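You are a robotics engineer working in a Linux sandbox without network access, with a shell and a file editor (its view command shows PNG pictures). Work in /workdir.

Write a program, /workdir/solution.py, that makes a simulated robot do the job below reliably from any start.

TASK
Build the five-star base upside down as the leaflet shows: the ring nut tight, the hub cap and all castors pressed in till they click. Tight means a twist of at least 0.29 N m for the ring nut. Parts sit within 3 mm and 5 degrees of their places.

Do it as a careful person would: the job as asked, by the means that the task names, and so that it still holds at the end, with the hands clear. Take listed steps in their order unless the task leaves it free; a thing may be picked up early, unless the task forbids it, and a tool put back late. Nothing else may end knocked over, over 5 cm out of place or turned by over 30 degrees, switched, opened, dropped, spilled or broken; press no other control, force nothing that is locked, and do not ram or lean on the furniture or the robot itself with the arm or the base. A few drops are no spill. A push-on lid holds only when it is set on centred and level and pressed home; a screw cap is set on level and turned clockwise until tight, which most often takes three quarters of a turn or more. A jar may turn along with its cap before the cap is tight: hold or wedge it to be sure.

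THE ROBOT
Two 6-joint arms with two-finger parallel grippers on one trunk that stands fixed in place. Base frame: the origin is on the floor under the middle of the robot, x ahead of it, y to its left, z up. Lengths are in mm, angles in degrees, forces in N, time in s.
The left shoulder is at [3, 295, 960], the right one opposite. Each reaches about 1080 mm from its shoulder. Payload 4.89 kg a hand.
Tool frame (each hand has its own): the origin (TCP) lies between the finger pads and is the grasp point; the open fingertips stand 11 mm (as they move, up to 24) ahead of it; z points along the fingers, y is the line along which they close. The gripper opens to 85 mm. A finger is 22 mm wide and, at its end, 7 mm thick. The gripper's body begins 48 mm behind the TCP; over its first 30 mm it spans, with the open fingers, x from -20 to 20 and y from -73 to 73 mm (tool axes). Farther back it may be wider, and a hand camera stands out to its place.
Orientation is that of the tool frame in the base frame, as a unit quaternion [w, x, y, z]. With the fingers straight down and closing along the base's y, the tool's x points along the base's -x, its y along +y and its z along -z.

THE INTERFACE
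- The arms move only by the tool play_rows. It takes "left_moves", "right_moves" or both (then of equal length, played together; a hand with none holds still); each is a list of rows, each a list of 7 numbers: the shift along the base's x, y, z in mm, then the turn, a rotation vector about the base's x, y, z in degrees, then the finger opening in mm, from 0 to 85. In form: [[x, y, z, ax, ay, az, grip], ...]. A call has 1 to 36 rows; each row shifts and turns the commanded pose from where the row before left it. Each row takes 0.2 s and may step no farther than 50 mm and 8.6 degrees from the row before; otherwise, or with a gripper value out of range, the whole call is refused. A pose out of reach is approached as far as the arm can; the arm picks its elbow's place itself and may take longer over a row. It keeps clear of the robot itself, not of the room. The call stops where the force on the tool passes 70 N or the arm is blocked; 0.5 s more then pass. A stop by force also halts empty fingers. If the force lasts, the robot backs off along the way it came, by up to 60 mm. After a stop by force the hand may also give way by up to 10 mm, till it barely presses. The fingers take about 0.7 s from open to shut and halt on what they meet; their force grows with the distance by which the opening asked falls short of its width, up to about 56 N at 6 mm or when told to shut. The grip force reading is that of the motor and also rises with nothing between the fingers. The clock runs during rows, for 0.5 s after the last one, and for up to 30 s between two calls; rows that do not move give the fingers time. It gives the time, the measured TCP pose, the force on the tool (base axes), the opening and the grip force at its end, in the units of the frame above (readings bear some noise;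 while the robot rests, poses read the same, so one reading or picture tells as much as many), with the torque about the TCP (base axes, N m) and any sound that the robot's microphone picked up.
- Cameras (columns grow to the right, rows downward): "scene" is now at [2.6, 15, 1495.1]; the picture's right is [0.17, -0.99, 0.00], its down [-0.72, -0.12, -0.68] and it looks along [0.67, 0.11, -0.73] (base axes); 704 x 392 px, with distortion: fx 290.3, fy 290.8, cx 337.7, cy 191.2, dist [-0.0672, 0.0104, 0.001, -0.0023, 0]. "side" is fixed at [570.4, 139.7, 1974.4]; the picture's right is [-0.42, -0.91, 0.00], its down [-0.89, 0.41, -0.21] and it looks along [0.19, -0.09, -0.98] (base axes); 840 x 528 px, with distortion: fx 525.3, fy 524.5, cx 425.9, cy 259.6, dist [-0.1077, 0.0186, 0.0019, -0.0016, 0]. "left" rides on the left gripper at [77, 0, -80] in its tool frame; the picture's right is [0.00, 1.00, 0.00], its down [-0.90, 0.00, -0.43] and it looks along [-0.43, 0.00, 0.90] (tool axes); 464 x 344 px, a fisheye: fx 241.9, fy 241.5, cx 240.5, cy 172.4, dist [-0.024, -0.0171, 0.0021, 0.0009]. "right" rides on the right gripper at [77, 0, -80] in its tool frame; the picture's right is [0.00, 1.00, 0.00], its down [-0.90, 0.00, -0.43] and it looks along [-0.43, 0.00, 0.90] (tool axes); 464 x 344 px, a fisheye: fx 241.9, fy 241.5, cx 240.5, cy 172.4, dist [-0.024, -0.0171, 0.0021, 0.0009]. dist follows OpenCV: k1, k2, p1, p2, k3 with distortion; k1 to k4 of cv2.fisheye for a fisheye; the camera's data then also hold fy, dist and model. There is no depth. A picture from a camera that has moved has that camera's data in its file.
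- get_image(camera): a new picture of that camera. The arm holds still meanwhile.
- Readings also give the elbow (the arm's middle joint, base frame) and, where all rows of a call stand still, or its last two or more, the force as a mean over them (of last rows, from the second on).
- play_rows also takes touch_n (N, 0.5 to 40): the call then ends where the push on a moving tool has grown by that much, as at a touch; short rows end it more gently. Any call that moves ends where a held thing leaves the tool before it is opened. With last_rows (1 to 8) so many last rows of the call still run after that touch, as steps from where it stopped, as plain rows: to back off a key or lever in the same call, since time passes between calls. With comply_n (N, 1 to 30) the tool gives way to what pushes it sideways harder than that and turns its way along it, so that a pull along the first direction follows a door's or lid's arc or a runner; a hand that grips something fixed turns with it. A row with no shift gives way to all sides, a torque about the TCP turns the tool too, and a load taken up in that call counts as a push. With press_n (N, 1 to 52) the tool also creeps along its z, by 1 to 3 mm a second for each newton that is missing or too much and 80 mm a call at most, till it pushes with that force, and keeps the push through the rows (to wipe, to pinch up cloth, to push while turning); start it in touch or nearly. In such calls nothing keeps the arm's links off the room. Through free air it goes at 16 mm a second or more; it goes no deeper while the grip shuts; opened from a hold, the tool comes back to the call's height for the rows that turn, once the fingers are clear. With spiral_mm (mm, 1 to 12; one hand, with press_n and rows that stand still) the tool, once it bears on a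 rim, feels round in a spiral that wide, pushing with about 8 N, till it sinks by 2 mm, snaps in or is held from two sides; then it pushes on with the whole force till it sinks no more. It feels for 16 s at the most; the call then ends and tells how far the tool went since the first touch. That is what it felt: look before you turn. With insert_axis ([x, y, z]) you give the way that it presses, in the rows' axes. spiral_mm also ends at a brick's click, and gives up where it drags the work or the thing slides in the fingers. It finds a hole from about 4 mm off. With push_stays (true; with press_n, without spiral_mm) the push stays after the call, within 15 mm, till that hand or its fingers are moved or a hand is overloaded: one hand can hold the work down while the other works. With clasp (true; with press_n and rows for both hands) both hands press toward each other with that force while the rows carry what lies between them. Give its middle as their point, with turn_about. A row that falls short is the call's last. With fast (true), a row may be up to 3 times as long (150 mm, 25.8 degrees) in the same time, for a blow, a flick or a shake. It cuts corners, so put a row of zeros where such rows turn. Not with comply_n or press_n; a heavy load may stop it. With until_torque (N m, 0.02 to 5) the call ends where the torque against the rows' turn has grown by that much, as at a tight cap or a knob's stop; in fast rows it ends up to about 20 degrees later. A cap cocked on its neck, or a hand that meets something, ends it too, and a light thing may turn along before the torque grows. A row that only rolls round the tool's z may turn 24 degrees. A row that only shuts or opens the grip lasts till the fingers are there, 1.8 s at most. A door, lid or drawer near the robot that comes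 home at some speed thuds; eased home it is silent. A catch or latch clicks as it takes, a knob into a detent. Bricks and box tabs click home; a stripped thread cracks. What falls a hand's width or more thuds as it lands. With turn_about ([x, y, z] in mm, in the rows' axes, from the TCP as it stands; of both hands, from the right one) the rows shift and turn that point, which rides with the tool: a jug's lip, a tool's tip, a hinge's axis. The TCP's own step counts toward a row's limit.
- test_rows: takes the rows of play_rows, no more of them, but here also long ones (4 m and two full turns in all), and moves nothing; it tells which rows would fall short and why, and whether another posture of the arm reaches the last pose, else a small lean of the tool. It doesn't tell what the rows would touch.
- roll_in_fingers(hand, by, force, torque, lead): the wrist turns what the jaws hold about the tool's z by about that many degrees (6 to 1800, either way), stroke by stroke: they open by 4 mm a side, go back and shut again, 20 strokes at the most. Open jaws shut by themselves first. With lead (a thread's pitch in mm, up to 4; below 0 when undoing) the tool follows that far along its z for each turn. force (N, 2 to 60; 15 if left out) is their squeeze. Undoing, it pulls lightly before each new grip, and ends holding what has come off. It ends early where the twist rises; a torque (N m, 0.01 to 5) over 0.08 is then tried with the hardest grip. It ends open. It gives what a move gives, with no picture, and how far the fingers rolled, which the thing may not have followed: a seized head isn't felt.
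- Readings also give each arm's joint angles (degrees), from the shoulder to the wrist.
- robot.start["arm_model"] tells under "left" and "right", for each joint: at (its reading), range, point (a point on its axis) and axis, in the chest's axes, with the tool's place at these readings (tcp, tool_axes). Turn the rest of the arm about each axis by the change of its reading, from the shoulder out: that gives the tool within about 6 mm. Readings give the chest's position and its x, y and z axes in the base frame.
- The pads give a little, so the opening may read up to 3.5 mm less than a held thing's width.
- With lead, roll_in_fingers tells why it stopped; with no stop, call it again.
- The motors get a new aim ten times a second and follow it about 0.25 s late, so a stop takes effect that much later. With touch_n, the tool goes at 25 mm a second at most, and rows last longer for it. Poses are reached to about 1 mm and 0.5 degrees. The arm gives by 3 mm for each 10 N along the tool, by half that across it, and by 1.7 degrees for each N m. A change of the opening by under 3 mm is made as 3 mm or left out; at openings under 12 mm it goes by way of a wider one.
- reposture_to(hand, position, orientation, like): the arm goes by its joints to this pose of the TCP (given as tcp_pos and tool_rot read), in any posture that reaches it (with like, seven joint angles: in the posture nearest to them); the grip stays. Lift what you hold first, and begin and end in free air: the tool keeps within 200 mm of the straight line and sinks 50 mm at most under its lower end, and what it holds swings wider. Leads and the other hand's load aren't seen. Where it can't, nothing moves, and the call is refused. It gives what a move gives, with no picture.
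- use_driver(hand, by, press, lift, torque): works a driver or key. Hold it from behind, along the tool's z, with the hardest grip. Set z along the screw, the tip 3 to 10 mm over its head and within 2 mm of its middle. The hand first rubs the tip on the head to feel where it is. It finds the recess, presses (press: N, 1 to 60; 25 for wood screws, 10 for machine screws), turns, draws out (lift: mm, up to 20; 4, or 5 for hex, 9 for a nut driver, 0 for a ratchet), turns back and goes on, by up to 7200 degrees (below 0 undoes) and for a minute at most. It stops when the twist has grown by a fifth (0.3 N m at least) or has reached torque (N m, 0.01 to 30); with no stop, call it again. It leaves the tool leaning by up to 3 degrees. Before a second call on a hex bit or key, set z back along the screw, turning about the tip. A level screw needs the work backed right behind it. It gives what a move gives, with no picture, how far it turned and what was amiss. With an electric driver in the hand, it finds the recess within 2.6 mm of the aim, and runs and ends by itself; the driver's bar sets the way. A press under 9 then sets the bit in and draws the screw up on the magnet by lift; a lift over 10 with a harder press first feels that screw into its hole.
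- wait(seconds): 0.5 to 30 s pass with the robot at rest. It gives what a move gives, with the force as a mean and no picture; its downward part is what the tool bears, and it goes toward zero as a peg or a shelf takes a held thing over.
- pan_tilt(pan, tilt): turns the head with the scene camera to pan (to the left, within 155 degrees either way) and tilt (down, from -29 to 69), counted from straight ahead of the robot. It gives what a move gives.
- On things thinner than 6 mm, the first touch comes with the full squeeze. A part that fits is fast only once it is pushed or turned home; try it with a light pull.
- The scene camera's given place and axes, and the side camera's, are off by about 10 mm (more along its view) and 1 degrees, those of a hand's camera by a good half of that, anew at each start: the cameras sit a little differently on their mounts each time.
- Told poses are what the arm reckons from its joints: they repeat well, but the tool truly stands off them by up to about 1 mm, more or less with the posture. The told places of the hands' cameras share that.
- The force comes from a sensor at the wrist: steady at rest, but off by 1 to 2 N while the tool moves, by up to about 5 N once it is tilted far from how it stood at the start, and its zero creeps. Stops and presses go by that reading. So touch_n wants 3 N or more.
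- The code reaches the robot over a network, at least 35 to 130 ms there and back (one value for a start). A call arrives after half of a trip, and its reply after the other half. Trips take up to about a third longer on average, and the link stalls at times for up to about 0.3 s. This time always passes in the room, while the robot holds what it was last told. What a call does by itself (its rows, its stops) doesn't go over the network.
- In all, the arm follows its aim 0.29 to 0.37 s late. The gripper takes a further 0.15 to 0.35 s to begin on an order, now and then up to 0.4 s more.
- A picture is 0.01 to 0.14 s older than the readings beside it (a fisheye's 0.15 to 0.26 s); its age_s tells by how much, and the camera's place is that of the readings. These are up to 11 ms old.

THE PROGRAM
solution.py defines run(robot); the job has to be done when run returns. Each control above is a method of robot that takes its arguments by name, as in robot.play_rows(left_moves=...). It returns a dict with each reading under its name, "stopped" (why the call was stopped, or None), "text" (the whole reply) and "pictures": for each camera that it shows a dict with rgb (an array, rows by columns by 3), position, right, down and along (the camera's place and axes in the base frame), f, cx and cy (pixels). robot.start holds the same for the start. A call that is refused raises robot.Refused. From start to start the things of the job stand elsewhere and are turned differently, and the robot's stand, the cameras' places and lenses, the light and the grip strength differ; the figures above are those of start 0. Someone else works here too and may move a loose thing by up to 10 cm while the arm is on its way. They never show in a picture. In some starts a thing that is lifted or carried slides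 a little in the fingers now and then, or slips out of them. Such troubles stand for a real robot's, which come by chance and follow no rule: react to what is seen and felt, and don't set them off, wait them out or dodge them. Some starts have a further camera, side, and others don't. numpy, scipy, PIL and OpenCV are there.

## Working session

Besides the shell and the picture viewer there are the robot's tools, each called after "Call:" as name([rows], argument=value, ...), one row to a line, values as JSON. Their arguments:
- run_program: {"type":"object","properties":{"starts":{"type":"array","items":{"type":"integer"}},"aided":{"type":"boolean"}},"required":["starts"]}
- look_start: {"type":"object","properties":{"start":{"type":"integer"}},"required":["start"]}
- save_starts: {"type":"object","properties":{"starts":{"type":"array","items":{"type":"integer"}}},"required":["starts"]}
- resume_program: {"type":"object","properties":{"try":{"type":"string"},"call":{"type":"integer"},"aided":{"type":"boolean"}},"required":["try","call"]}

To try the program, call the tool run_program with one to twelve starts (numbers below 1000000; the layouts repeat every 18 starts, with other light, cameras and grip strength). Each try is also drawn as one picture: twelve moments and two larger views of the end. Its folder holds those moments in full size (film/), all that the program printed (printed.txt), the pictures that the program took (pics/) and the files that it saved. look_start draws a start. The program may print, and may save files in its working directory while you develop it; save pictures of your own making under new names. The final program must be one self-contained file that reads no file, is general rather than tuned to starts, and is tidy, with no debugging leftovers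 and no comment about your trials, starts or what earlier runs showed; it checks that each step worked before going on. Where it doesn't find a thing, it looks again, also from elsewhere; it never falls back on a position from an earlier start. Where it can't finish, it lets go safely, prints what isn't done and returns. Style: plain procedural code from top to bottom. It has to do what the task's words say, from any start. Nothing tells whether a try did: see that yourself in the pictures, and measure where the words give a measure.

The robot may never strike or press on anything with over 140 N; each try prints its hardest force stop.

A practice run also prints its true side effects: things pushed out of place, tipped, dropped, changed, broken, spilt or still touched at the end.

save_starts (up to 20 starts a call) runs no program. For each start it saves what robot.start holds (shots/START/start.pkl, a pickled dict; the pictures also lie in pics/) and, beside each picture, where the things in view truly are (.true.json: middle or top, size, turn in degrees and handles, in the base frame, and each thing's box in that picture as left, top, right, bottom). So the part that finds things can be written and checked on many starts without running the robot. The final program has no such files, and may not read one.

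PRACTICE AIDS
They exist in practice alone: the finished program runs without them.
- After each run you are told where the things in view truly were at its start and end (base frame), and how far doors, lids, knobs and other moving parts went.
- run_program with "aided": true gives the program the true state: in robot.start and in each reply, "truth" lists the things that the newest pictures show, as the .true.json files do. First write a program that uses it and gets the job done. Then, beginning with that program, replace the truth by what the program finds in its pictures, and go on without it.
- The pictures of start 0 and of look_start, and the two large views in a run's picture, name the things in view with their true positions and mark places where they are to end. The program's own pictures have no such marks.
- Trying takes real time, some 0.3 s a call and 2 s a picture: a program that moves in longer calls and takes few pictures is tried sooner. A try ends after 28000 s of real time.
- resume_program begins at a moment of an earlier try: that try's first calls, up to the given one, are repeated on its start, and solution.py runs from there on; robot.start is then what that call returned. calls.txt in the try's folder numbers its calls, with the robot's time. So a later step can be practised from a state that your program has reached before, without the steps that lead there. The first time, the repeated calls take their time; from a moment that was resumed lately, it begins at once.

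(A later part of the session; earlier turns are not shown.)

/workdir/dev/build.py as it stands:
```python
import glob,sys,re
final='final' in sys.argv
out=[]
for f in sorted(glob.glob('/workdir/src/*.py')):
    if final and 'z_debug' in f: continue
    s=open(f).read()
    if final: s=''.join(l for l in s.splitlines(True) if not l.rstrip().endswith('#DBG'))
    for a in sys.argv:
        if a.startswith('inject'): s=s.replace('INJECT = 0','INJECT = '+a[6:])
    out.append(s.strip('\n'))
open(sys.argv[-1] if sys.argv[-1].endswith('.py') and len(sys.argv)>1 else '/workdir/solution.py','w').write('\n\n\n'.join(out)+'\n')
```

```bash
cd /workdir; cat src/g_building.py
```

```text
# ---------------------------------------------------------------------------------- building

ORDER = ("hub", "leg", "plate", "nut", "cap", "bush", "castor")
CLICKING = ("cap", "castor")
# How deep each part goes into its place, how far short of that it may stop by a light push, and
# how far the hand stands back to see the place.
FITS = {"leg": (14.6, 3, 0), "plate": (43.5, 3, 75), "nut": (19.3, 3, 45), "cap": (10.5, 6, 35),
        "bush": (20, 8, 10), "castor": (22.1, 7, 25)}
TIGHT = 0.29                                    # N m


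def lay_down(hand, target, doubt=10):
    """Sets the hand's load down on the table, which it may meet sooner or later by the doubt."""
    item, tool = ARMS[hand].load, target @ inverse(ARMS[hand].hold)
    travel(hand, shifted(tool, (10 + doubt) * Z))
    early = feel_down(hand, tool, doubt, 4) > 4
    release(hand)
    rest = at_rest(item).pose
    if early or angle_between(item.pose[2, :3], rest[2, :3]) > 15:  # it may fall the wrong way
        MISSES.append(tool)
    item.pose = rest


def lay_aside(hand):
    """Sets the hand's load down as low as it can lie, where it is out of the way of the legs."""
    arm, others = ARMS[hand], surroundings(ARMS[hand].load)
    heights = height_maps(others)
    planned = height_maps(others + [thing("leg", poses[0]) for poses in vacancies("leg")])
    leans = [turn(axis, lean) for axis in (X, Y) for lean in range(-45, 46, 15)]
    ways = [resting(arm.load.kind, turn(Z, yaw) @ lean @ DOWN @ arm.hold[:3, :3], spot)
            for spot, yaw, lean in product(free_spots(planned), range(0, 360, 30), leans)]
    ways += arm.origins
    costs = hand_costs(hand, np.array([way.pose for way in ways]) @ inverse(arm.hold),
                       hand_points(arm.wide, round(arm.width)) - 2 * Z, heights)
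    costs += [(middle(way)[2] - TOP) / 2 + length(corners(at_rest(way)) - corners(way)).max() / 4
              + 100 * (not has_room(way, heights)) + 20 * (not has_room(way, planned))
              for way in ways]
    if not np.isfinite(costs.min()):
        raise RuntimeError(f"there is no room to lay the {arm.load.kind} down")
    lay_down(hand, ways[np.argmin(costs)].pose, 15)


def pinch_away(item):
    """Takes a part wherever the fingers can and lays it aside; tells whether they can."""
    cost, hand, grip = cheapest_grip(pinches(item), height_maps(surroundings()))
    trace("pinch", round(cost, 1), hand, grip and grip.width, say(item))  #DBG
    if np.isfinite(cost):
        grasp(hand, grip.pose, grip, 9)
        arm = ARMS[hand]
        arm.load, arm.hold, arm.origins = item, inverse(arm.pose) @ item.pose, []
        lay_aside(hand)
    return np.isfinite(cost)


def drag_away(item):
    """Draws a part into the open with the fingertips on its top; tells whether they get there."""
    heights, points = height_maps(surroundings(item)), apply(item.pose, item.shape.samples[:, 0])
    tops = points[points[:, 2] > points[:, 2].max() - 1.5]
    grips = [grip for top in tops[::len(tops) // 20 + 1] for grip in grips_round(
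        top, top[2], 4, (0, 20, -20), range(0, 360, 30), length(top - middle(item)) / 8, room=0)]
    cost, hand, grip = cheapest_grip(grips, heights)

    def crowding(shift):
        swept = np.concatenate([points + share * shift for share in (0.2, 0.6, 1)])[:, None]
        return (100 * (middle(item)[0] + shift[0] < SCENE.area[0, 0] + 40)
                + sum(price * np.mean(sunk(heights[margin], swept) > 3)
                      for margin, price in ((1, 9), (9, 1), (45, 1))))

    shift = min(SPINS[:, :3, 0] * 45, key=crowding)
    trace("drag", round(cost, 1), hand, shift, say(item))  #DBG
    if np.isfinite(cost):
        hover(hand, grip.pose, grip.opening)
        feel_down(hand, grip.pose, 5, 3)
        pose = ARMS[hand].pose
        pressed = shifted(pose, -1.5 * Z)
        play(hand, rows(hand, pose, pressed, 2) + rows(hand, pressed, shifted(pressed, shift), 5),
             touch_n=20)
        lift(hand, 30)
        item.pose = level_move(pose, ARMS[hand].pose) @ item.pose
    return np.isfinite(cost)


def make_room(item, goals):
    """Moves aside what blocks the places of a part, else the part itself or a neighbour of it."""
    blocked = not np.isfinite(plan(item, goals, 0).ahead.min())
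    points = carried(goals, skin(item)) if blocked else corners(item)
    gaps = [(length(points - middle(p)).min() * (p is not item), p) for p in SCENE.parts
            if not p.fitted and not (blocked and p is item)]
    near = [part for gap, part in sorted(gaps, key=first) if gap < 100]
    if not (any(map(pinch_away, near)) or any(map(drag_away, near))):
        raise RuntimeError(f"there is no way to take the {item.kind} to its place")


def check_hold(hand, view):
    """Sees how the load lies in the fingers; it may have slid down or turned in them."""
    arm, item = ARMS[hand], ARMS[hand].load
    axes, pads = arm.pose[:3, :3], apply(arm.pose, 6 * Z)
    slack, spins, rivals = (1.5, 0.8, 0.7, 0.7, 1.5, 0.7), [0], []
    if item.kind == "castor":           # it rolls easily about its axle
        slack, spins = (2, 2, 2, 3, 3, 3), (0, 10, -10, 20, -20, 32, -32)
    former = item.pose[:3, :3] @ arm.origins[0].pose[2, :3]     # what was up when it was lifted
    slides = [(0, Z), *product((3, 6, 10), [Z] if former[2] > 0.9 else [Z, former])]
    for spin, (drop, up), tip in product(spins, slides, (0, 7, -7)):
        if abs(spin) < 15 or not (drop or tip):
            pose = shifted(item.pose @ frame(rotation=turn(Y, spin)), -drop * up)
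            rival = thing(item.kind, turned(pose, turn(axes[:, 1], tip), pads))
            share = fit([rival], [view], on_table(), slack, axes)
            doubt = 0.08 * bool(drop or tip) + 0.005 * abs(spin)
            rivals.append((support(rival, [view], on_table(), share - doubt), share, rival.pose))
    _, share, pose = max(rivals, key=first)
    trace("hold", round(share, 2), change(arm.hold, inverse(arm.pose) @ pose))  #DBG
    if share < 0.4:
        raise RuntimeError(f"the {item.kind} has turned in the fingers")
    item.pose, arm.hold = pose, inverse(arm.pose) @ pose


def push_home(hand, kind, tool, spiral):
    """Lowers the load into its place and presses it if it has to click; tells if it is home."""
    def press(force, count, **options):
        play(hand, still(hand, count), press_n=force, insert_axis=[0, 0, -1], **options)
        return (ARMS[hand].pose - tool)[2, 3]

    (depth, short, _), clicks = FITS[kind], ROBOT.clicks
    left = feel_down(hand, tool, 6, 3)
    if left > max(depth - 5, short):
        left = press(10, 3, spiral_mm=spiral)
    if short < left < depth - 3:                # caught on the way in
        left = press(12, 3, spiral_mm=2)
    trace("left", round(left, 1), (ARMS[hand].pose - tool)[:2, 3])  #DBG
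    near = -4.5 < left < short
    for force in (25, 40, 52, 52):
        if kind in CLICKING and near and ROBOT.clicks == clicks:
            press(force, 5)
    return ROBOT.clicks > clicks if kind in CLICKING else near


def install(hand, target):
    """Puts the hand's load into its place on the base and lets go of it there."""
    arm, item = ARMS[hand], ARMS[hand].load
    depth, _, back = FITS[item.kind]
    carrier = nearest_seat(item.kind, target)[0]
    seat = inverse(carrier.pose) @ target
    for spiral in (4, 5, 6, 7):
        tool = carrier.pose @ seat @ inverse(arm.hold)
        travel(hand, shifted(tool, (depth + 22) * Z - back * unit(tool[:3, 0] * (1, 1, 0))))
        view = look(hand)
        check_hold(hand, view)
        if not follow_base([view]):
            raise RuntimeError("the base isn't where it was")
        before = carrier.pose  #DBG
        stack = [p for p in base() if length((p.pose - carrier.pose)[:2, 3]) < 5]
        score = (  #DBG
        fit(stack, [view], SCENE.parts, np.divide(FLAT, 3), reaches=(3, 2))
        ); trace("carrier", round(score, 2), change(before, carrier.pose))  #DBG
        tool = carrier.pose @ seat @ inverse(arm.hold)
        travel(hand, shifted(tool, (depth + 7) * Z))
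        if push_home(hand, item.kind, tool, spiral):
            item.fitted = item.kind in CLICKING
            release(hand)
            return confirm(hand, item, carrier, seat)
        lift(hand, depth + 25)
    raise RuntimeError(f"the {item.kind} didn't go into its place")


def confirm(hand, item, carrier, seat):
    """Looks whether a part that was let go sits in its place, and keeps where that is."""
    item.pose = carrier.pose @ seat
    views = look_at(hand, middle(item), ARMS[hand].pose[:3, :3], 165)
    if not follow_base(views):
        raise RuntimeError("the base isn't where it was")
    goal = item.pose = carrier.pose @ seat
    score = fit([item], views, on_table(), (2, 2, 1, 1, 1, 2))
    trace("confirm", round(score, 2), change(goal, item.pose))  #DBG
    if not (item.fitted or score > 0.4 and sits_right(item, goal)):
        raise RuntimeError(f"the {item.kind} doesn't sit right")
    item.pose, item.fitted = goal, True
    fit([item], views, on_table(), np.divide(FLAT, 3), reaches=(3, 2))


def slide_base(site):
    """Draws the hub, with the legs on its pins, over the table to another site."""
    hub = parts("hub")[0]
    choice = choose(hub, plan(hub, site[None], 0))
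    if not np.isfinite(choice.cost):
        raise RuntimeError("the hub is out of reach")
    hand, arm = choice.hand, ARMS[choice.hand]
    grasp(hand, hub.pose @ choice.grip.pose, choice.grip)
    start = arm.pose
    play(hand, rows(hand, start, site @ inverse(hub.pose) @ start, 5, 1.5), touch_n=15)
    for item in base():
        item.pose = level_move(start, arm.pose) @ item.pose
    release(hand)
    if not follow_base(look_at(hand, middle(hub), arm.pose[:3, :3], 260)):
        raise RuntimeError("the base didn't follow the hand")


def advance(kind):
    """Takes the handiest loose part of a kind to its place, or a step nearer to it."""
    if not parts(kind, False) or not parts("hub"):
        raise RuntimeError(f"no loose {kind} is in sight")
    hub = parts("hub")[0]
    site = building_site(hub) if kind in ("hub", "leg") else hub.pose
    if hub.fitted and not np.allclose(site, hub.pose):
        return slide_base(site)
    goals = (site @ [frame(rotation=spoke) for spoke in STAR] if kind == "hub"
             else np.concatenate(vacancies(kind)))
    choice = handiest(parts(kind, False), goals)
    item = choice.item
    for doubt in (0.45 if kind == "castor" else 0.6, 0.33, 0.33):
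        hand, like = choice.hand, (choice.pose @ choice.grip.pose)[:3, :3]
        if not np.isfinite(choice.cost):
            hand, like = nearest_hand(middle(item)), DOWN
        sure = inspect(hand, item, like, doubt)
        choice = handiest([item], goals)
        if sure:
            break
    if not np.isfinite(choice.cost) or ROBOT.misses % 3 == 2:
        return make_room(item, goals)
    hand, arm = choice.hand, ARMS[choice.hand]
    grasp(hand, choice.pose @ choice.grip.pose, choice.grip)
    arm.load, arm.hold = item, inverse(arm.pose) @ choice.pose
    arm.origins = [thing(kind, choice.pose)]
    choice.grip.price += 2                      # it stays so if this grip fails the part
    (install if choice.direct and kind != "hub" else lay_down)(hand, choice.target)
    choice.grip.price -= 2
    if choice.direct and kind == "hub":
        sure = inspect(hand, item, arm.pose[:3, :3], 0.6)
        item.fitted = sure and length((item.pose - choice.target)[:3, 3]) < 12


def align_legs():
    """Pinches each leg that has swung on its pins back into line."""
    hub = parts("hub")[0]
    hand = nearest_hand(middle(hub))
    views = [view for yaw in (-35, 35) for view in
             look_at(hand, middle(hub), turn(Z, yaw) @ DOWN, 300)]
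    if not follow_base(views):
        raise RuntimeError("the base isn't where it was")
    for leg in parts("leg"):
        goal = hub.pose @ nearest_seat("leg", leg.pose)[1]
        score = fit([leg], views, on_table(), FLAT, reaches=(8, 4, 2))
        trace("leg", round(score, 2), change(goal, leg.pose))  #DBG
        if score > 0.45 and angle_between(leg.pose[:3, 0], goal[:3, 0]) > 0.8:
            grips = grips_round((150, 0, 22), 9, 26, LEANS[:5], (0, 180), pose=goal, room=24)
            cost, hand, grip = cheapest_grip(grips, height_maps(surroundings(leg)))
            if np.isfinite(cost):
                grasp(hand, grip.pose, grip)
                release(hand)
                leg.pose = goal


def roll_nut(hand, step, count, **options):
    """Rolls the hand clockwise by so many steps; gives why it was stopped, if it was."""
    return play(hand, [[0, 0, 0, *map(float, step * ARMS[hand].pose[:3, 2]), 0]] * count, **options)


def twist_nut(hand):
    """Winds up the twist on the snug nut by degrees, pressing so that the base stays; gives the
    most that the nut has borne at rest while the fingers kept their place on it."""
    arm, twist, height = ARMS[hand], 0, ARMS[hand].pose[2, 3]
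    for force in (20, 20, 20, 20, 25, 25, 30):
        roll_nut(hand, 0.75, 2, press_n=force)
        play(hand, still(hand, 3), press_n=force)
        if arm.pose[2, 3] < height - 6:
            break
        twist = max(twist, arm.twist - arm.idle_twist)
        if twist > 1.8 * TIGHT:
            break
    return twist


def tighten():
    """Screws the ring nut down stroke by stroke, till it bears more twist than is asked."""
    align_legs()
    hub, nut = parts("hub")[0], parts("nut")[0]
    place = hub.pose[:3, 3] + (50.5 + fingertip(55)) * Z
    hand = nearest_hand(place)
    for margin in (1.5, 1.5, 1.5, 1.5, 1.5, 1.2, 1.2):
        grasp(hand, tool_at(hand, place, -Z, 156), Record(width=55, opening=70))
        snug = roll_nut(hand, 8.5, 36, press_n=8, until_torque=0.18)
        twist = twist_nut(hand) if snug else 0
        release(hand)
        trace("stroke", snug, round(twist, 2))  #DBG
        if twist > margin * TIGHT:
            SCENE.twist, nut.pose = twist, hub.pose @ frame(47.6 * Z)
        if snug and not follow_base(look_at(hand, middle(hub), DOWN, 300)):
            raise RuntimeError("the base isn't where it was")
        if SCENE.twist > TIGHT:
            return
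    raise RuntimeError("the ring nut doesn't get tight")


def recover(kind):
    """Frees the hands after a mishap and looks the table over."""
    for hand, arm in ARMS.items():
        if arm.opening == 0 and not arm.load:
            release(hand)
        if arm.pose[2, 3] < TOP + 130:
            lift(hand, 70)
        if arm.load and base():
            find_base([look(hand)])
        if arm.load:
            lay_aside(hand)
    if SCENE.surveyed:
        take_stock(kind)


def next_step():
    """The first step of the leaflet that isn't done, if there is one."""
    if not SCENE.surveyed:
        return Record(name="finding the parts", kind="hub", do=get_bearings)
    for kind in ORDER:
        missing = COUNTS[kind] - len(parts(kind, True))
        if missing:
            return Record(name=f"fitting {missing} {kind}(s)", kind=kind, do=partial(advance, kind))
        if kind == "nut" and SCENE.twist <= TIGHT:
            return Record(name="tightening the ring nut", kind=kind, do=tighten)
    return None


def build():
    """Does step after step, recovering from mishaps, till all are done or one keeps failing."""
    tries, troubled = Counter(), False
    while (step := next_step()) and tries[step.name] < 18:
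        tries[step.name] += 1
        try:
            if troubled:
                recover(step.kind)
            else:
                step.do()
            troubled = False
        except (RuntimeError, ValueError, ROBOT.link.Refused) as mishap:
            print(f"Mishap: {mishap}.")
            trace_mishap(mishap, step)  #DBG
            troubled = True


def stand_clear(hand):
    """Lets go of what the hand holds and takes it away from the work."""
    arm = ARMS[hand]
    try:
        if arm.load:
            lay_aside(hand)
        elif arm.opening == 0:
            release(hand)
        travel(hand, PARKS[hand], 85)
    except (RuntimeError, ROBOT.link.Refused) as mishap:
        print(f"Mishap: {mishap}.")
        if arm.load:
            feel_down(hand, shifted(arm.pose, (TOP - arm.pose[2, 3]) * Z))
            release(hand)
        lift(hand, 80)


def run(robot):
    ROBOT.link = robot
    cv2.setNumThreads(1)
    note(robot.start)
    build()
    for hand in sorted(HANDS, key=lambda side: ARMS[side].pose[2, 3]):
        stand_clear(hand)
    if undone := next_step():
        print(f"Not done: {undone.name} and the steps after it.")
    else:
        print(f"The base is built; the ring nut has borne a twist of {SCENE.twist:.2f} N m.")
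```

```bash
cd /workdir; python3 dev/build.py; timeout 500 python3 dev/mock.py 0 2>&1 | tail -20
```

```text
HIT 420.0 left leg -1.9
HIT 420.2 left leg -4.9
HIT 420.4 left leg -5.1
421 released left bush gap 0.0 err 0.12 tilt 0.1
HIT 444.4 right leg -1.6
HIT 444.6 right leg -4.6
HIT 444.8 right leg -5.0
446 released right bush gap 0.0 err 0.2 tilt 0.1
HIT 473.0 left leg -2.8
HIT 473.2 left leg -2.8
474 released left bush gap 0.0 err 0.01 tilt 0.1
504 released right castor gap 0.0 err 0.08 tilt 0.3
534 released right castor gap 0.0 err 0.2 tilt 0.3
564 released right castor gap 0.0 err 0.29 tilt 0.1
595 released right castor gap 0.0 err 0.28 tilt 0.1
619 released right castor gap 0.0 err None tilt 90.0
651 released left castor gap 0.0 err 0.11 tilt 0.0
The base is built; the ring nut has borne a twist of 0.53 N m.
t 659.8000000000138
real 130.46693015098572
```

```bash
cd /workdir; python3 dev/build.py final; python3 -m py_compile solution.py && echo ok; grep -n "DBG\|trace\|truth\|pickle\|open(" solution.py; awk 'length>100' solution.py | wc -l; wc -l solution.py; cp solution.py tmp/final_v21.py; diff tmp/final_v20.py solution.py
```

```text
ok
0
1780 solution.py
443c443
< SCENE = Record(parts=[], boards=[], backdrop=[], area=None, surveyed=False, tight=False)
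---
> SCENE = Record(parts=[], boards=[], backdrop=[], area=None, surveyed=False, twist=0)
1059,1060c1059,1061
<     if kind == "leg":
<         return [(hub, frame(spoke @ X * PIN, spoke)) for hub in parts("hub") for spoke in STAR]
---
>     if kind == "leg":       # a little ahead within its play, as the nut draws the hub round
>         return [(hub, frame(spoke @ X * PIN, spoke @ turn(Z, -0.4)))
>                 for hub in parts("hub") for spoke in STAR]
1659c1660
<         if score > 0.45 and angle_between(leg.pose[:3, 0], goal[:3, 0]) > 1.1:
---
>         if score > 0.45 and angle_between(leg.pose[:3, 0], goal[:3, 0]) > 0.8:
1675,1677c1676,1678
<     most that the nut has borne at rest."""
<     arm, twist = ARMS[hand], 0
<     for force in (20, 20, 20, 25, 30, 35, 40):
---
>     most that the nut has borne at rest while the fingers kept their place on it."""
>     arm, twist, height = ARMS[hand], 0, ARMS[hand].pose[2, 3]
>     for force in (20, 20, 20, 20, 25, 25, 30):
1679a1681,1682
>         if arm.pose[2, 3] < height - 6:
>             break
1692c1695
<     for _ in range(6):
---
>     for margin in (1.5, 1.5, 1.5, 1.5, 1.5, 1.2, 1.2):
1697,1699c1700,1701
<         SCENE.tight = twist > 1.2 * TIGHT
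<         if SCENE.tight:
<             nut.pose = hub.pose @ frame(47.6 * Z)
---
>         if twist > margin * TIGHT:
>             SCENE.twist, nut.pose = twist, hub.pose @ frame(47.6 * Z)
1702c1704
<         if SCENE.tight:
---
>         if SCENE.twist > TIGHT:
1730c1732
<         if kind == "nut" and not SCENE.tight:
---
>         if kind == "nut" and SCENE.twist <= TIGHT:
1775,1776c1777,1780
<     undone = next_step()
<     print(f"Not done: {undone.name} and the steps after it." if undone else "The base is built.")
---
>     if undone := next_step():
>         print(f"Not done: {undone.name} and the steps after it.")
>     else:
>         print(f"The base is built; the ring nut has borne a twist of {SCENE.twist:.2f} N m.")
```

Call:
run_program(starts=[91,92,93,94,95,96,97,98,99,100,101,102])

```text
start 91: the program ran to its end; ended at 967 s after 438 calls; force stops 0; side effects: none; picture: runs/029_start91/film.png
truly, at the start (base frame, mm): star base hub middle [813.0, 196.0, 777.0], turned -74.0 degrees; star base leg middle [703.0, 765.0, 764.0], turned 0.0 degrees; castor bush middle [712.0, -78.0, 762.0], turned -50.0 degrees; star base leg middle [703.0, 703.0, 764.0], turned 0.0 degrees; castor bush middle [637.0, -158.0, 762.0], turned -58.0 degrees; star base leg middle [703.0, 641.0, 764.0], turned 0.0 degrees; castor bush middle [614.0, -74.0, 762.0], turned -84.0 degrees; star base leg middle [703.0, 579.0, 764.0], turned 0.0 degrees; castor bush middle [717.0, -308.0, 762.0], turned 119.0 degrees; star base leg middle [632.0, 447.0, 761.0], turned -57.0 degrees; castor bush middle [653.0, -291.0, 762.0], turned 163.0 degrees; clamp plate middle [914.0, 723.0, 758.0], turned -90.0 degrees; soft tread castor middle [788.0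, -149.0, 771.0], turned -78.0 degrees; soft tread castor middle [692.0, -194.0, 771.0], turned -4.0 degrees; soft tread castor middle [817.0, -354.0, 771.0], turned 89.0 degrees; soft tread castor middle [886.0, -87.0, 767.0], turned 159.0 degrees
truly, at the end (base frame, mm): star base hub middle [731.0, 198.0, 777.0], turned -81.0 degrees; star base leg middle [637.0, 103.0, 755.0], turned -135.0 degrees; castor bush middle [767.0, 423.0, 763.0], turned -14.0 degrees; star base leg middle [752.0, 331.0, 755.0], turned 81.0 degrees; castor bush middle [836.0, -4.0, 763.0], turned -62.0 degrees; star base leg middle [793.0, 79.0, 755.0], turned -63.0 degrees; castor bush middle [527.0, 300.0, 763.0], turned -54.0 degrees; star base leg middle [863.0, 219.0, 755.0], turned 9.0 degrees; castor bush middle [570.0, 36.0, 763.0], turned 142.0 degrees; star base leg middle [611.0, 258.0, 755.0], turned 153.0 degrees; castor bush middle [956.0, 234.0, 763.0], turned -98.0 degrees; clamp plate middle [731.0, 198.0, 779.0], turned -125.0 degrees; soft tread castor middle [962.0, 251.0, 797.0], turned 70.0 degrees; soft tread castor middle [514.0, 312.0, 797.0], turned 139.0 degrees; soft tread castor middle [765.0, 441.0, 797.0], turned 96.0 degrees; soft tread castor middle [845.0, 11.0, 797.0], turned 59.0 degrees
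The base is built; the ring nut has borne a twist of 0.75 N m.

start 92: the program ran to its end; ended at 924 s after 421 calls; force stops 0; side effects: none; picture: runs/029_start92/film.png
truly, at the start (base frame, mm): star base hub middle [881.0, 151.0, 777.0], turned -119.0 degrees; star base leg middle [739.0, 730.0, 764.0], turned 0.0 degrees; castor bush middle [677.0, -256.0, 762.0], turned 128.0 degrees; star base leg middle [739.0, 668.0, 764.0], turned 0.0 degrees; castor bush middle [702.0, -165.0, 762.0], turned -22.0 degrees; star base leg middle [739.0, 606.0, 764.0], turned 0.0 degrees; castor bush middle [768.0, -46.0, 753.0], turned -67.0 degrees; star base leg middle [739.0, 544.0, 764.0], turned 0.0 degrees; castor bush middle [729.0, -305.0, 762.0], turned -9.0 degrees; star base leg middle [662.0, 387.0, 755.0], turned 136.0 degrees; castor bush middle [665.0, -363.0, 762.0], turned -56.0 degrees; clamp plate middle [950.0, 688.0, 758.0], turned -90.0 degrees; soft tread castor middle [622.0, -100.0, 762.0], turned 163.0 degrees; soft tread castor middle [788.0, -192.0, 771.0], turned -9.0 degrees; soft tread castor middle [890.0, -387.0, 771.0], turned -5.0 degrees; soft tread castor middle [933.0, -105.0, 763.0], turned -82.0 degrees
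truly, at the end (base frame, mm): star base hub middle [774.0, 176.0, 777.0], turned -87.0 degrees; star base leg middle [670.0, 91.0, 755.0], turned -141.0 degrees; castor bush middle [1002.0, 187.0, 763.0], turned 113.0 degrees; star base leg middle [809.0, 305.0, 755.0], turned 75.0 degrees; castor bush middle [833.0, 396.0, 763.0], turned 70.0 degrees; star base leg middle [821.0, 50.0, 755.0], turned -70.0 degrees; castor bush middle [583.0, 300.0, 763.0], turned -36.0 degrees; star base leg middle [908.0, 182.0, 755.0], turned 3.0 degrees; castor bush middle [597.0, 32.0, 763.0], turned 9.0 degrees; star base leg middle [661.0, 249.0, 755.0], turned 147.0 degrees; castor bush middle [854.0, -38.0, 763.0], turned -40.0 degrees; clamp plate middle [774.0, 176.0, 779.0], turned -134.0 degrees; soft tread castor middle [583.0, 317.0, 797.0], turned 88.0 degrees; soft tread castor middle [1002.0, 169.0, 797.0], turned -87.0 degrees; soft tread castor middle [833.0, 414.0, 797.0], turned 91.0 degrees; soft tread castor middle [852.0, -20.0, 797.0], turned 96.0 degrees
The base is built; the ring nut has borne a twist of 0.61 N m.

start 93: the program ran to its end; ended at 964 s after 441 calls; force stops 0; side effects: none; picture: runs/029_start93/film.png
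truly, at the start (base frame, mm): star base hub middle [804.0, 267.0, 777.0], turned -82.0 degrees; star base leg middle [668.0, 801.0, 764.0], turned 0.0 degrees; castor bush middle [546.0, -110.0, 753.0], turned 28.0 degrees; star base leg middle [668.0, 739.0, 764.0], turned 0.0 degrees; castor bush middle [677.0, -175.0, 762.0], turned -45.0 degrees; star base leg middle [668.0, 677.0, 764.0], turned 0.0 degrees; castor bush middle [564.0, -166.0, 753.0], turned 178.0 degrees; star base leg middle [668.0, 615.0, 764.0], turned 0.0 degrees; castor bush middle [565.0, -294.0, 753.0], turned 162.0 degrees; star base leg middle [668.0, 553.0, 764.0], turned 0.0 degrees; castor bush middle [602.0, -386.0, 753.0], turned -91.0 degrees; clamp plate middle [879.0, 759.0, 758.0], turned -90.0 degrees; soft tread castor middle [689.0, 18.0, 762.0], turned 34.0 degrees; soft tread castor middle [595.0, -4.0, 763.0], turned -17.0 degrees; soft tread castor middle [654.0, -269.0, 771.0], turned 11.0 degrees; soft tread castor middle [815.0, 11.0, 762.0], turned 73.0 degrees
truly, at the end (base frame, mm): star base hub middle [689.0, 268.0, 777.0], turned -90.0 degrees; star base leg middle [582.0, 349.0, 755.0], turned 142.0 degrees; castor bush middle [761.0, 485.0, 763.0], turned 76.0 degrees; star base leg middle [579.0, 191.0, 755.0], turned -145.0 degrees; castor bush middle [756.0, 51.0, 763.0], turned -50.0 degrees; star base leg middle [731.0, 396.0, 755.0], turned 72.0 degrees; castor bush middle [502.0, 138.0, 763.0], turned -168.0 degrees; star base leg middle [728.0, 141.0, 755.0], turned -73.0 degrees; castor bush middle [916.0, 264.0, 763.0], turned -158.0 degrees; star base leg middle [822.0, 266.0, 755.0], turned -1.0 degrees; castor bush middle [507.0, 406.0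, 763.0], turned -90.0 degrees; clamp plate middle [688.0, 268.0, 779.0], turned -120.0 degrees; soft tread castor middle [757.0, 502.0, 797.0], turned 102.0 degrees; soft tread castor middle [921.0, 282.0, 797.0], turned 74.0 degrees; soft tread castor middle [491.0, 413.0, 797.0], turned 159.0 degrees; soft tread castor middle [764.0, 66.0, 797.0], turned 62.0 degrees
The base is built; the ring nut has borne a twist of 0.58 N m.

start 94: the program ran to its end; ended at 957 s after 446 calls; force stops 0; side effects: none; picture: runs/029_start94/film.png
truly, at the start (base frame, mm): star base hub middle [898.0, 255.0, 777.0], turned -76.0 degrees; star base leg middle [774.0, 836.0, 764.0], turned 0.0 degrees; castor bush middle [742.0, 60.0, 753.0], turned 93.0 degrees; star base leg middle [774.0, 774.0, 764.0], turned 0.0 degrees; castor bush middle [654.0, -138.0, 753.0], turned -66.0 degrees; star base leg middle [774.0, 712.0, 764.0], turned 0.0 degrees; castor bush middle [646.0, -80.0, 753.0], turned 108.0 degrees; star base leg middle [774.0, 650.0, 764.0], turned 0.0 degrees; castor bush middle [932.0, -266.0, 762.0], turned 79.0 degrees; star base leg middle [774.0, 588.0, 764.0], turned 0.0 degrees; castor bush middle [838.0, -349.0, 750.0], turned -73.0 degrees; clamp plate middle [985.0, 794.0, 758.0], turned -90.0 degrees; soft tread castor middle [778.0, -21.0, 771.0], turned -94.0 degrees; soft tread castor middle [820.0, -152.0, 793.0], turned -90.0 degrees; soft tread castor middle [697.0, -193.0, 771.0], turned 133.0 degrees; soft tread castor middle [938.0, 43.0, 762.0], turned -139.0 degrees
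truly, at the end (base frame, mm): star base hub middle [799.0, 301.0, 777.0], turned -93.0 degrees; star base leg middle [688.0, 227.0, 755.0], turned -146.0 degrees; castor bush middle [609.0, 175.0, 763.0], turned 103.0 degrees; star base leg middle [694.0, 384.0, 755.0], turned 142.0 degrees; castor bush middle [620.0, 442.0, 763.0], turned -2.0 degrees; star base leg middle [933.0, 295.0, 755.0], turned -2.0 degrees; castor bush middle [860.0, 81.0, 763.0], turned 141.0 degrees; star base leg middle [835.0, 172.0, 755.0], turned -74.0 degrees; castor bush middle [879.0, 514.0, 763.0], turned 126.0 degrees; star base leg middle [846.0, 426.0, 755.0], turned 70.0 degrees; castor bush middle [1027.0, 292.0, 763.0], turned 49.0 degrees; clamp plate middle [799.0, 301.0, 779.0], turned 103.0 degrees; soft tread castor middle [1032.0, 309.0, 797.0], turned 74.0 degrees; soft tread castor middle [624.0, 184.0, 797.0], turned 34.0 degrees; soft tread castor middle [876.0, 532.0, 797.0], turned 100.0 degrees; soft tread castor middle [856.0, 98.0, 797.0], turned 105.0 degrees
Mishap: the leg slipped out of the fingers.
The base is built; the ring nut has borne a twist of 0.65 N m.

start 95: the program ran to its end; ended at 892 s after 412 calls; force stops 0; side effects: none; picture: runs/029_start95/film.png
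truly, at the start (base frame, mm): star base hub middle [791.0, 230.0, 777.0], turned -80.0 degrees; star base leg middle [668.0, 801.0, 764.0], turned 0.0 degrees; castor bush middle [550.0, 25.0, 753.0], turned 72.0 degrees; star base leg middle [668.0, 739.0, 764.0], turned 0.0 degrees; castor bush middle [622.0, 25.0, 753.0], turned 135.0 degrees; star base leg middle [668.0, 677.0, 764.0], turned 0.0 degrees; castor bush middle [551.0, -154.0, 753.0], turned -97.0 degrees; star base leg middle [668.0, 615.0, 764.0], turned 0.0 degrees; castor bush middle [621.0, -195.0, 762.0], turned 49.0 degrees; star base leg middle [668.0, 553.0, 764.0], turned 0.0 degrees; castor bush middle [642.0, -252.0, 762.0], turned -153.0 degrees; clamp plate middle [879.0, 759.0, 758.0], turned -90.0 degrees; soft tread castor middle [671.0, -45.0, 771.0], turned 134.0 degrees; soft tread castor middle [702.0, -132.0, 771.0], turned -147.0 degrees; soft tread castor middle [769.0, -335.0, 772.0], turned -39.0 degrees; soft tread castor middle [860.0, -11.0, 762.0], turned 173.0 degrees
truly, at the end (base frame, mm): star base hub middle [694.0, 266.0, 777.0], turned -82.0 degrees; star base leg middle [575.0, 328.0, 755.0], turned 153.0 degrees; castor bush middle [733.0, 491.0, 763.0], turned 125.0 degrees; star base leg middle [597.0, 173.0, 755.0], turned -136.0 degrees; castor bush middle [529.0, 109.0, 763.0], turned 155.0 degrees; star base leg middle [717.0, 398.0, 755.0], turned 80.0 degrees; castor bush middle [792.0, 59.0, 763.0], turned -87.0 degrees; star base leg middle [752.0, 145.0, 755.0], turned -65.0 degrees; castor bush middle [920.0, 297.0, 763.0], turned 149.0 degrees; star base leg middle [827.0, 284.0, 755.0], turned 8.0 degrees; castor bush middle [492.0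, 371.0, 763.0], turned -96.0 degrees; clamp plate middle [694.0, 267.0, 779.0], turned -126.0 degrees; soft tread castor middle [922.0, 314.0, 797.0], turned 83.0 degrees; soft tread castor middle [731.0, 509.0, 797.0], turned 96.0 degrees; soft tread castor middle [474.0, 375.0, 797.0], turned 168.0 degrees; soft tread castor middle [802.0, 74.0, 797.0], turned 56.0 degrees
The base is built; the ring nut has borne a twist of 0.52 N m.

start 96: the program ran to its end; ended at 1225 s after 549 calls; force stops 0; side effects: none; picture: runs/029_start96/film.png
truly, at the start (base frame, mm): star base hub middle [877.0, 134.0, 777.0], turned -75.0 degrees; star base leg middle [739.0, 730.0, 764.0], turned 0.0 degrees; castor bush middle [769.0, -59.0, 753.0], turned 72.0 degrees; star base leg middle [739.0, 668.0, 764.0], turned 0.0 degrees; castor bush middle [695.0, -42.0, 753.0], turned -56.0 degrees; star base leg middle [739.0, 606.0, 764.0], turned 0.0 degrees; castor bush middle [640.0, -52.0, 753.0], turned -1.0 degrees; star base leg middle [739.0, 544.0, 764.0], turned 0.0 degrees; castor bush middle [718.0, -405.0, 762.0], turned -12.0 degrees; star base leg middle [739.0, 482.0, 764.0], turned 0.0 degrees; castor bush middle [648.0, -328.0, 762.0], turned -168.0 degrees; clamp plate middle [950.0, 688.0, 758.0], turned -90.0 degrees; soft tread castor middle [637.0, -211.0, 769.0], turned -21.0 degrees; soft tread castor middle [702.0, -96.0, 770.0], turned -133.0 degrees; soft tread castor middle [837.0, -365.0, 771.0], turned 136.0 degrees; soft tread castor middle [881.0, -66.0, 762.0], turned 60.0 degrees
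truly, at the end (base frame, mm): star base hub middle [767.0, 196.0, 777.0], turned -77.0 degrees; star base leg middle [642.0, 246.0, 755.0], turned 158.0 degrees; castor bush middle [987.0, 249.0, 763.0], turned 64.0 degrees; star base leg middle [680.0, 93.0, 755.0], turned -130.0 degrees; castor bush middle [555.0, 282.0, 763.0], turned 24.0 degrees; star base leg middle [777.0, 330.0, 755.0], turned 86.0 degrees; castor bush middle [784.0, 423.0, 763.0], turned 35.0 degrees; star base leg middle [837.0, 81.0, 755.0], turned -58.0 degrees; castor bush middle [619.0, 21.0, 763.0], turned 33.0 degrees; star base leg middle [897.0, 227.0, 755.0], turned 13.0 degrees; castor bush middle [886.0, 1.0, 763.0], turned -147.0 degrees; clamp plate middle [767.0, 196.0, 779.0], turned -121.0 degrees; soft tread castor middle [630.0, 35.0, 797.0], turned 51.0 degrees; soft tread castor middle [993.0, 266.0, 797.0], turned 74.0 degrees; soft tread castor middle [557.0, 299.0, 797.0], turned 84.0 degrees; soft tread castor middle [894.0, 17.0, 797.0], turned 62.0 degrees
Mishap: the hub slipped out of the fingers.
Mishap: the bush slipped out of the fingers.
Mishap: the fingers met something on their way down.
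The base is built; the ring nut has borne a twist of 0.61 N m.

start 97: the program ran to its end; ended at 1070 s after 485 calls; force stops 0; side effects: none; picture: runs/029_start97/film.png
truly, at the start (base frame, mm): star base hub middle [855.0, 230.0, 777.0], turned -72.0 degrees; star base leg middle [739.0, 801.0, 764.0], turned 0.0 degrees; castor bush middle [663.0, -52.0, 762.0], turned -91.0 degrees; star base leg middle [739.0, 739.0, 764.0], turned 0.0 degrees; castor bush middle [771.0, -45.0, 762.0], turned -66.0 degrees; star base leg middle [739.0, 677.0, 764.0], turned 0.0 degrees; castor bush middle [622.0, 10.0, 753.0], turned 8.0 degrees; star base leg middle [949.0, 462.0, 759.0], turned 139.0 degrees; castor bush middle [858.0, -326.0, 762.0], turned 43.0 degrees; star base leg middle [739.0, 553.0, 764.0], turned 0.0 degrees; castor bush middle [870.0, -266.0, 762.0], turned 88.0 degrees; clamp plate middle [950.0, 759.0, 758.0], turned -90.0 degrees; soft tread castor middle [736.0, 20.0, 762.0], turned -179.0 degrees; soft tread castor middle [743.0, -158.0, 771.0], turned 168.0 degrees; soft tread castor middle [737.0, -249.0, 771.0], turned 124.0 degrees; soft tread castor middle [942.0, -39.0, 762.0], turned -29.0 degrees
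truly, at the end (base frame, mm): star base hub middle [774.0, 266.0, 777.0], turned -91.0 degrees; star base leg middle [665.0, 188.0, 755.0], turned -144.0 degrees; castor bush middle [845.0, 483.0, 763.0], turned -58.0 degrees; star base leg middle [816.0, 394.0, 755.0], turned 72.0 degrees; castor bush middle [843.0, 48.0, 763.0], turned -37.0 degrees; star base leg middle [815.0, 138.0, 755.0], turned -72.0 degrees; castor bush middle [590.0, 401.0, 763.0], turned 47.0 degrees; star base leg middle [666.0, 345.0, 755.0], turned 144.0 degrees; castor bush middle [1003.0, 263.0, 763.0], turned 68.0 degrees; star base leg middle [909.0, 264.0, 755.0], turned -1.0 degrees; castor bush middle [589.0, 133.0, 763.0], turned 122.0 degrees; clamp plate middle [775.0, 266.0, 779.0], turned -104.0 degrees; soft tread castor middle [582.0, 149.0, 797.0], turned 112.0 degrees; soft tread castor middle [579.0, 414.0, 797.0], turned 129.0 degrees; soft tread castor middle [846.0, 501.0, 797.0], turned 88.0 degrees; soft tread castor middle [1002.0, 245.0, 797.0], turned -91.0 degrees
Mishap: the bush slipped out of the fingers.
Mishap: the castor slipped out of the fingers.
The base is built; the ring nut has borne a twist of 0.59 N m.

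start 98: the program ran to its end; ended at 1096 s after 486 calls; force stops 0; side effects: none; picture: runs/029_start98/film.png
truly, at the start (base frame, mm): star base hub middle [779.0, 215.0, 777.0], turned -70.0 degrees; star base leg middle [668.0, 801.0, 764.0], turned 0.0 degrees; castor bush middle [594.0, -150.0, 762.0], turned 90.0 degrees; star base leg middle [668.0, 739.0, 764.0], turned 0.0 degrees; castor bush middle [550.0, -178.0, 753.0], turned 88.0 degrees; star base leg middle [668.0, 677.0, 764.0], turned 0.0 degrees; castor bush middle [559.0, 2.0, 753.0], turned -47.0 degrees; star base leg middle [668.0, 615.0, 764.0], turned 0.0 degrees; castor bush middle [739.0, -252.0, 762.0], turned 100.0 degrees; star base leg middle [668.0, 553.0, 764.0], turned 0.0 degrees; castor bush middle [858.0, -312.0, 750.0], turned -107.0 degrees; clamp plate middle [879.0, 759.0, 758.0], turned -90.0 degrees; soft tread castor middle [637.0, 7.0, 762.0], turned -180.0 degrees; soft tread castor middle [576.0, -92.0, 771.0], turned 40.0 degrees; soft tread castor middle [588.0, -317.0, 771.0], turned -88.0 degrees; soft tread castor middle [788.0, -16.0, 768.0], turned 91.0 degrees
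truly, at the end (base frame, mm): star base hub middle [697.0, 266.0, 777.0], turned -87.0 degrees; star base leg middle [584.0, 337.0, 755.0], turned 148.0 degrees; castor bush middle [504.0, 387.0, 763.0], turned 169.0 degrees; star base leg middle [593.0, 181.0, 755.0], turned -140.0 degrees; castor bush middle [521.0, 121.0, 763.0], turned 113.0 degrees; star base leg middle [730.0, 396.0, 755.0], turned 76.0 degrees; castor bush middle [753.0, 487.0, 763.0], turned -14.0 degrees; star base leg middle [747.0, 141.0, 755.0], turned -69.0 degrees; castor bush middle [781.0, 54.0, 763.0], turned 87.0 degrees; star base leg middle [831.0, 272.0, 755.0], turned 2.0 degrees; castor bush middle [925.0, 275.0, 763.0], turned -111.0 degrees; clamp plate middle [697.0, 266.0, 779.0], turned -131.0 degrees; soft tread castor middle [513.0, 137.0, 797.0], turned 115.0 degrees; soft tread castor middle [487.0, 392.0, 797.0], turned 163.0 degrees; soft tread castor middle [929.0, 292.0, 797.0], turned 78.0 degrees; soft tread castor middle [788.0, 70.0, 797.0], turned 67.0 degrees
Mishap: the bush didn't go into its place.
The base is built; the ring nut has borne a twist of 0.58 N m.

start 99: the program ran to its end; ended at 1024 s after 452 calls; force stops 0; side effects: none; picture: runs/029_start99/film.png
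truly, at the start (base frame, mm): star base hub middle [918.0, 172.0, 777.0], turned -68.0 degrees; star base leg middle [774.0, 765.0, 764.0], turned 0.0 degrees; castor bush middle [777.0, -202.0, 762.0], turned -133.0 degrees; star base leg middle [774.0, 703.0, 764.0], turned 0.0 degrees; castor bush middle [659.0, -42.0, 753.0], turned 142.0 degrees; star base leg middle [774.0, 641.0, 764.0], turned 0.0 degrees; castor bush middle [652.0, -148.0, 753.0], turned -125.0 degrees; star base leg middle [774.0, 579.0, 764.0], turned 0.0 degrees; castor bush middle [671.0, -324.0, 753.0], turned -28.0 degrees; star base leg middle [774.0, 517.0, 764.0], turned 0.0 degrees; castor bush middle [705.0, -394.0, 750.0], turned -177.0 degrees; clamp plate middle [985.0, 723.0, 758.0], turned -90.0 degrees; soft tread castor middle [781.0, -50.0, 762.0], turned -149.0 degrees; soft tread castor middle [835.0, -154.0, 771.0], turned 109.0 degrees; soft tread castor middle [862.0, -338.0, 771.0], turned -80.0 degrees; soft tread castor middle [966.0, -49.0, 762.0], turned -120.0 degrees
truly, at the end (base frame, mm): star base hub middle [796.0, 209.0, 777.0], turned -78.0 degrees; star base leg middle [674.0, 263.0, 755.0], turned 156.0 degrees; castor bush middle [913.0, 12.0, 763.0], turned -100.0 degrees; star base leg middle [707.0, 109.0, 755.0], turned -132.0 degrees; castor bush middle [820.0, 436.0, 763.0], turned 174.0 degrees; star base leg middle [810.0, 342.0, 755.0], turned 84.0 degrees; castor bush middle [644.0, 39.0, 763.0], turned -110.0 degrees; star base leg middle [864.0, 93.0, 755.0], turned -59.0 degrees; castor bush middle [587.0, 300.0, 763.0], turned 16.0 degrees; star base leg middle [927.0, 237.0, 755.0], turned 12.0 degrees; castor bush middle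 [1019.0, 257.0, 763.0], turned -27.0 degrees; clamp plate middle [797.0, 209.0, 779.0], turned -108.0 degrees; soft tread castor middle [652.0, 55.0, 797.0], turned 63.0 degrees; soft tread castor middle [822.0, 453.0, 797.0], turned 84.0 degrees; soft tread castor middle [577.0, 315.0, 797.0], turned 127.0 degrees; soft tread castor middle [912.0, 30.0, 797.0], turned 91.0 degrees
The base is built; the ring nut has borne a twist of 1.01 N m.

start 100: the program ran to its end; ended at 930 s after 412 calls; force stops 0; side effects: none; picture: runs/029_start100/film.png
truly, at the start (base frame, mm): star base hub middle [779.0, 202.0, 777.0], turned -80.0 degrees; star base leg middle [668.0, 801.0, 764.0], turned 0.0 degrees; castor bush middle [662.0, 25.0, 753.0], turned -37.0 degrees; star base leg middle [668.0, 739.0, 764.0], turned 0.0 degrees; castor bush middle [692.0, -187.0, 762.0], turned 32.0 degrees; star base leg middle [668.0, 677.0, 764.0], turned 0.0 degrees; castor bush middle [550.0, -85.0, 753.0], turned -27.0 degrees; star base leg middle [668.0, 615.0, 764.0], turned 0.0 degrees; castor bush middle [832.0, -308.0, 762.0], turned 93.0 degrees; star base leg middle [668.0, 553.0, 764.0], turned 0.0 degrees; castor bush middle [737.0, -330.0, 762.0], turned 178.0 degrees; clamp plate middle [904.0, 805.0, 758.0], turned -127.0 degrees; soft tread castor middle [603.0, 5.0, 763.0], turned -29.0 degrees; soft tread castor middle [746.0, -49.0, 771.0], turned 158.0 degrees; soft tread castor middle [581.0, -357.0, 766.0], turned -96.0 degrees; soft tread castor middle [824.0, 9.0, 762.0], turned -132.0 degrees
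truly, at the end (base frame, mm): star base hub middle [706.0, 257.0, 777.0], turned -72.0 degrees; star base leg middle [578.0, 295.0, 755.0], turned 164.0 degrees; castor bush middle [923.0, 328.0, 763.0], turned -5.0 degrees; star base leg middle [627.0, 149.0, 755.0], turned -127.0 degrees; castor bush middle [839.0, 71.0, 763.0], turned -35.0 degrees; star base leg middle [704.0, 391.0, 755.0], turned 91.0 degrees; castor bush middle [703.0, 485.0, 763.0], turned 21.0 degrees; star base leg middle [784.0, 148.0, 755.0], turned -55.0 degrees; castor bush middle [488.0, 321.0, 763.0], turned 133.0 degrees; star base leg middle [834.0, 299.0, 755.0], turned 18.0 degrees; castor bush middle [570.0, 74.0, 763.0], turned -144.0 degrees; clamp plate middle [706.0, 257.0, 779.0], turned -161.0 degrees; soft tread castor middle [581.0, 88.0, 797.0], turned 55.0 degrees; soft tread castor middle [926.0, 346.0, 797.0], turned 79.0 degrees; soft tread castor middle [472.0, 330.0, 797.0], turned 149.0 degrees; soft tread castor middle [846.0, 88.0, 797.0], turned 67.0 degrees
The base is built; the ring nut has borne a twist of 0.58 N m.

start 101: the program ran to its end; ended at 1105 s after 475 calls; force stops 0; side effects: none; picture: runs/029_start101/film.png
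truly, at the start (base frame, mm): star base hub middle [918.0, 152.0, 777.0], turned -75.0 degrees; star base leg middle [809.0, 730.0, 764.0], turned 0.0 degrees; castor bush middle [730.0, -139.0, 762.0], turned 65.0 degrees; star base leg middle [809.0, 668.0, 764.0], turned 0.0 degrees; castor bush middle [898.0, -91.0, 753.0], turned -105.0 degrees; star base leg middle [809.0, 606.0, 764.0], turned 0.0 degrees; castor bush middle [707.0, -197.0, 753.0], turned 67.0 degrees; star base leg middle [809.0, 544.0, 764.0], turned 0.0 degrees; castor bush middle [808.0, -317.0, 762.0], turned -104.0 degrees; star base leg middle [809.0, 482.0, 764.0], turned 0.0 degrees; castor bush middle [735.0, -432.0, 750.0], turned -165.0 degrees; clamp plate middle [1020.0, 688.0, 758.0], turned -90.0 degrees; soft tread castor middle [800.0, -49.0, 762.0], turned 22.0 degrees; soft tread castor middle [831.0, -121.0, 771.0], turned -117.0 degrees; soft tread castor middle [823.0, -418.0, 768.0], turned 57.0 degrees; soft tread castor middle [971.0, -73.0, 762.0], turned 125.0 degrees
truly, at the end (base frame, mm): star base hub middle [824.0, 184.0, 777.0], turned -85.0 degrees; star base leg middle [708.0, 253.0, 755.0], turned 149.0 degrees; castor bush middle [627.0, 302.0, 763.0], turned 103.0 degrees; star base leg middle [957.0, 197.0, 755.0], turned 5.0 degrees; castor bush middle [913.0, -25.0, 763.0], turned -98.0 degrees; star base leg middle [722.0, 96.0, 755.0], turned -139.0 degrees; castor bush middle [874.0, 407.0, 763.0], turned 101.0 degrees; star base leg middle [853.0, 315.0, 755.0], turned 77.0 degrees; castor bush middle [652.0, 34.0, 763.0], turned -82.0 degrees; star base leg middle [876.0, 61.0, 755.0], turned -67.0 degrees; castor bush middle [1051.0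, 205.0, 763.0], turned -122.0 degrees; clamp plate middle [824.0, 184.0, 779.0], turned 141.0 degrees; soft tread castor middle [873.0, 425.0, 797.0], turned 93.0 degrees; soft tread castor middle [1053.0, 223.0, 797.0], turned 81.0 degrees; soft tread castor middle [619.0, 317.0, 797.0], turned 120.0 degrees; soft tread castor middle [910.0, -8.0, 797.0], turned 99.0 degrees
Mishap: the castor slipped out of the fingers.
The base is built; the ring nut has borne a twist of 0.68 N m.

start 102: the program ran to its end; ended at 972 s after 446 calls; force stops 0; side effects: none; picture: runs/029_start102/film.png
truly, at the start (base frame, mm): star base hub middle [901.0, 237.0, 777.0], turned -67.0 degrees; star base leg middle [774.0, 836.0, 764.0], turned 0.0 degrees; castor bush middle [676.0, 62.0, 753.0], turned -50.0 degrees; star base leg middle [774.0, 774.0, 764.0], turned 0.0 degrees; castor bush middle [741.0, -26.0, 762.0], turned -69.0 degrees; star base leg middle [774.0, 712.0, 764.0], turned 0.0 degrees; castor bush middle [694.0, -73.0, 762.0], turned 25.0 degrees; star base leg middle [774.0, 650.0, 764.0], turned 0.0 degrees; castor bush middle [645.0, -298.0, 750.0], turned -64.0 degrees; star base leg middle [774.0, 588.0, 764.0], turned 0.0 degrees; castor bush middle [827.0, -264.0, 762.0], turned -115.0 degrees; clamp plate middle [985.0, 794.0, 758.0], turned -90.0 degrees; soft tread castor middle [790.0, 16.0, 768.0], turned 103.0 degrees; soft tread castor middle [755.0, -107.0, 771.0], turned -21.0 degrees; soft tread castor middle [881.0, -241.0, 771.0], turned 149.0 degrees; soft tread castor middle [920.0, 29.0, 764.0], turned -37.0 degrees
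truly, at the end (base frame, mm): star base hub middle [803.0, 291.0, 777.0], turned -85.0 degrees; star base leg middle [688.0, 360.0, 755.0], turned 149.0 degrees; castor bush middle [1030.0, 314.0, 763.0], turned 161.0 degrees; star base leg middle [703.0, 203.0, 755.0], turned -139.0 degrees; castor bush middle [632.0, 141.0, 763.0], turned -61.0 degrees; star base leg middle [834.0, 422.0, 755.0], turned 77.0 degrees; castor bush middle [855.0, 513.0, 763.0], turned 72.0 degrees; star base leg middle [858.0, 169.0, 755.0], turned -65.0 degrees; castor bush middle [608.0, 409.0, 763.0], turned 26.0 degrees; star base leg middle [937.0, 304.0, 755.0], turned 6.0 degrees; castor bush middle [897.0, 84.0, 763.0], turned -16.0 degrees; clamp plate middle [803.0, 291.0, 779.0], turned 110.0 degrees; soft tread castor middle [903.0, 100.0, 797.0], turned 70.0 degrees; soft tread castor middle [596.0, 422.0, 797.0], turned 134.0 degrees; soft tread castor middle [1033.0, 332.0, 797.0], turned 81.0 degrees; soft tread castor middle [624.0, 157.0, 797.0], turned 116.0 degrees
The base is built; the ring nut has borne a twist of 0.60 N m.
```

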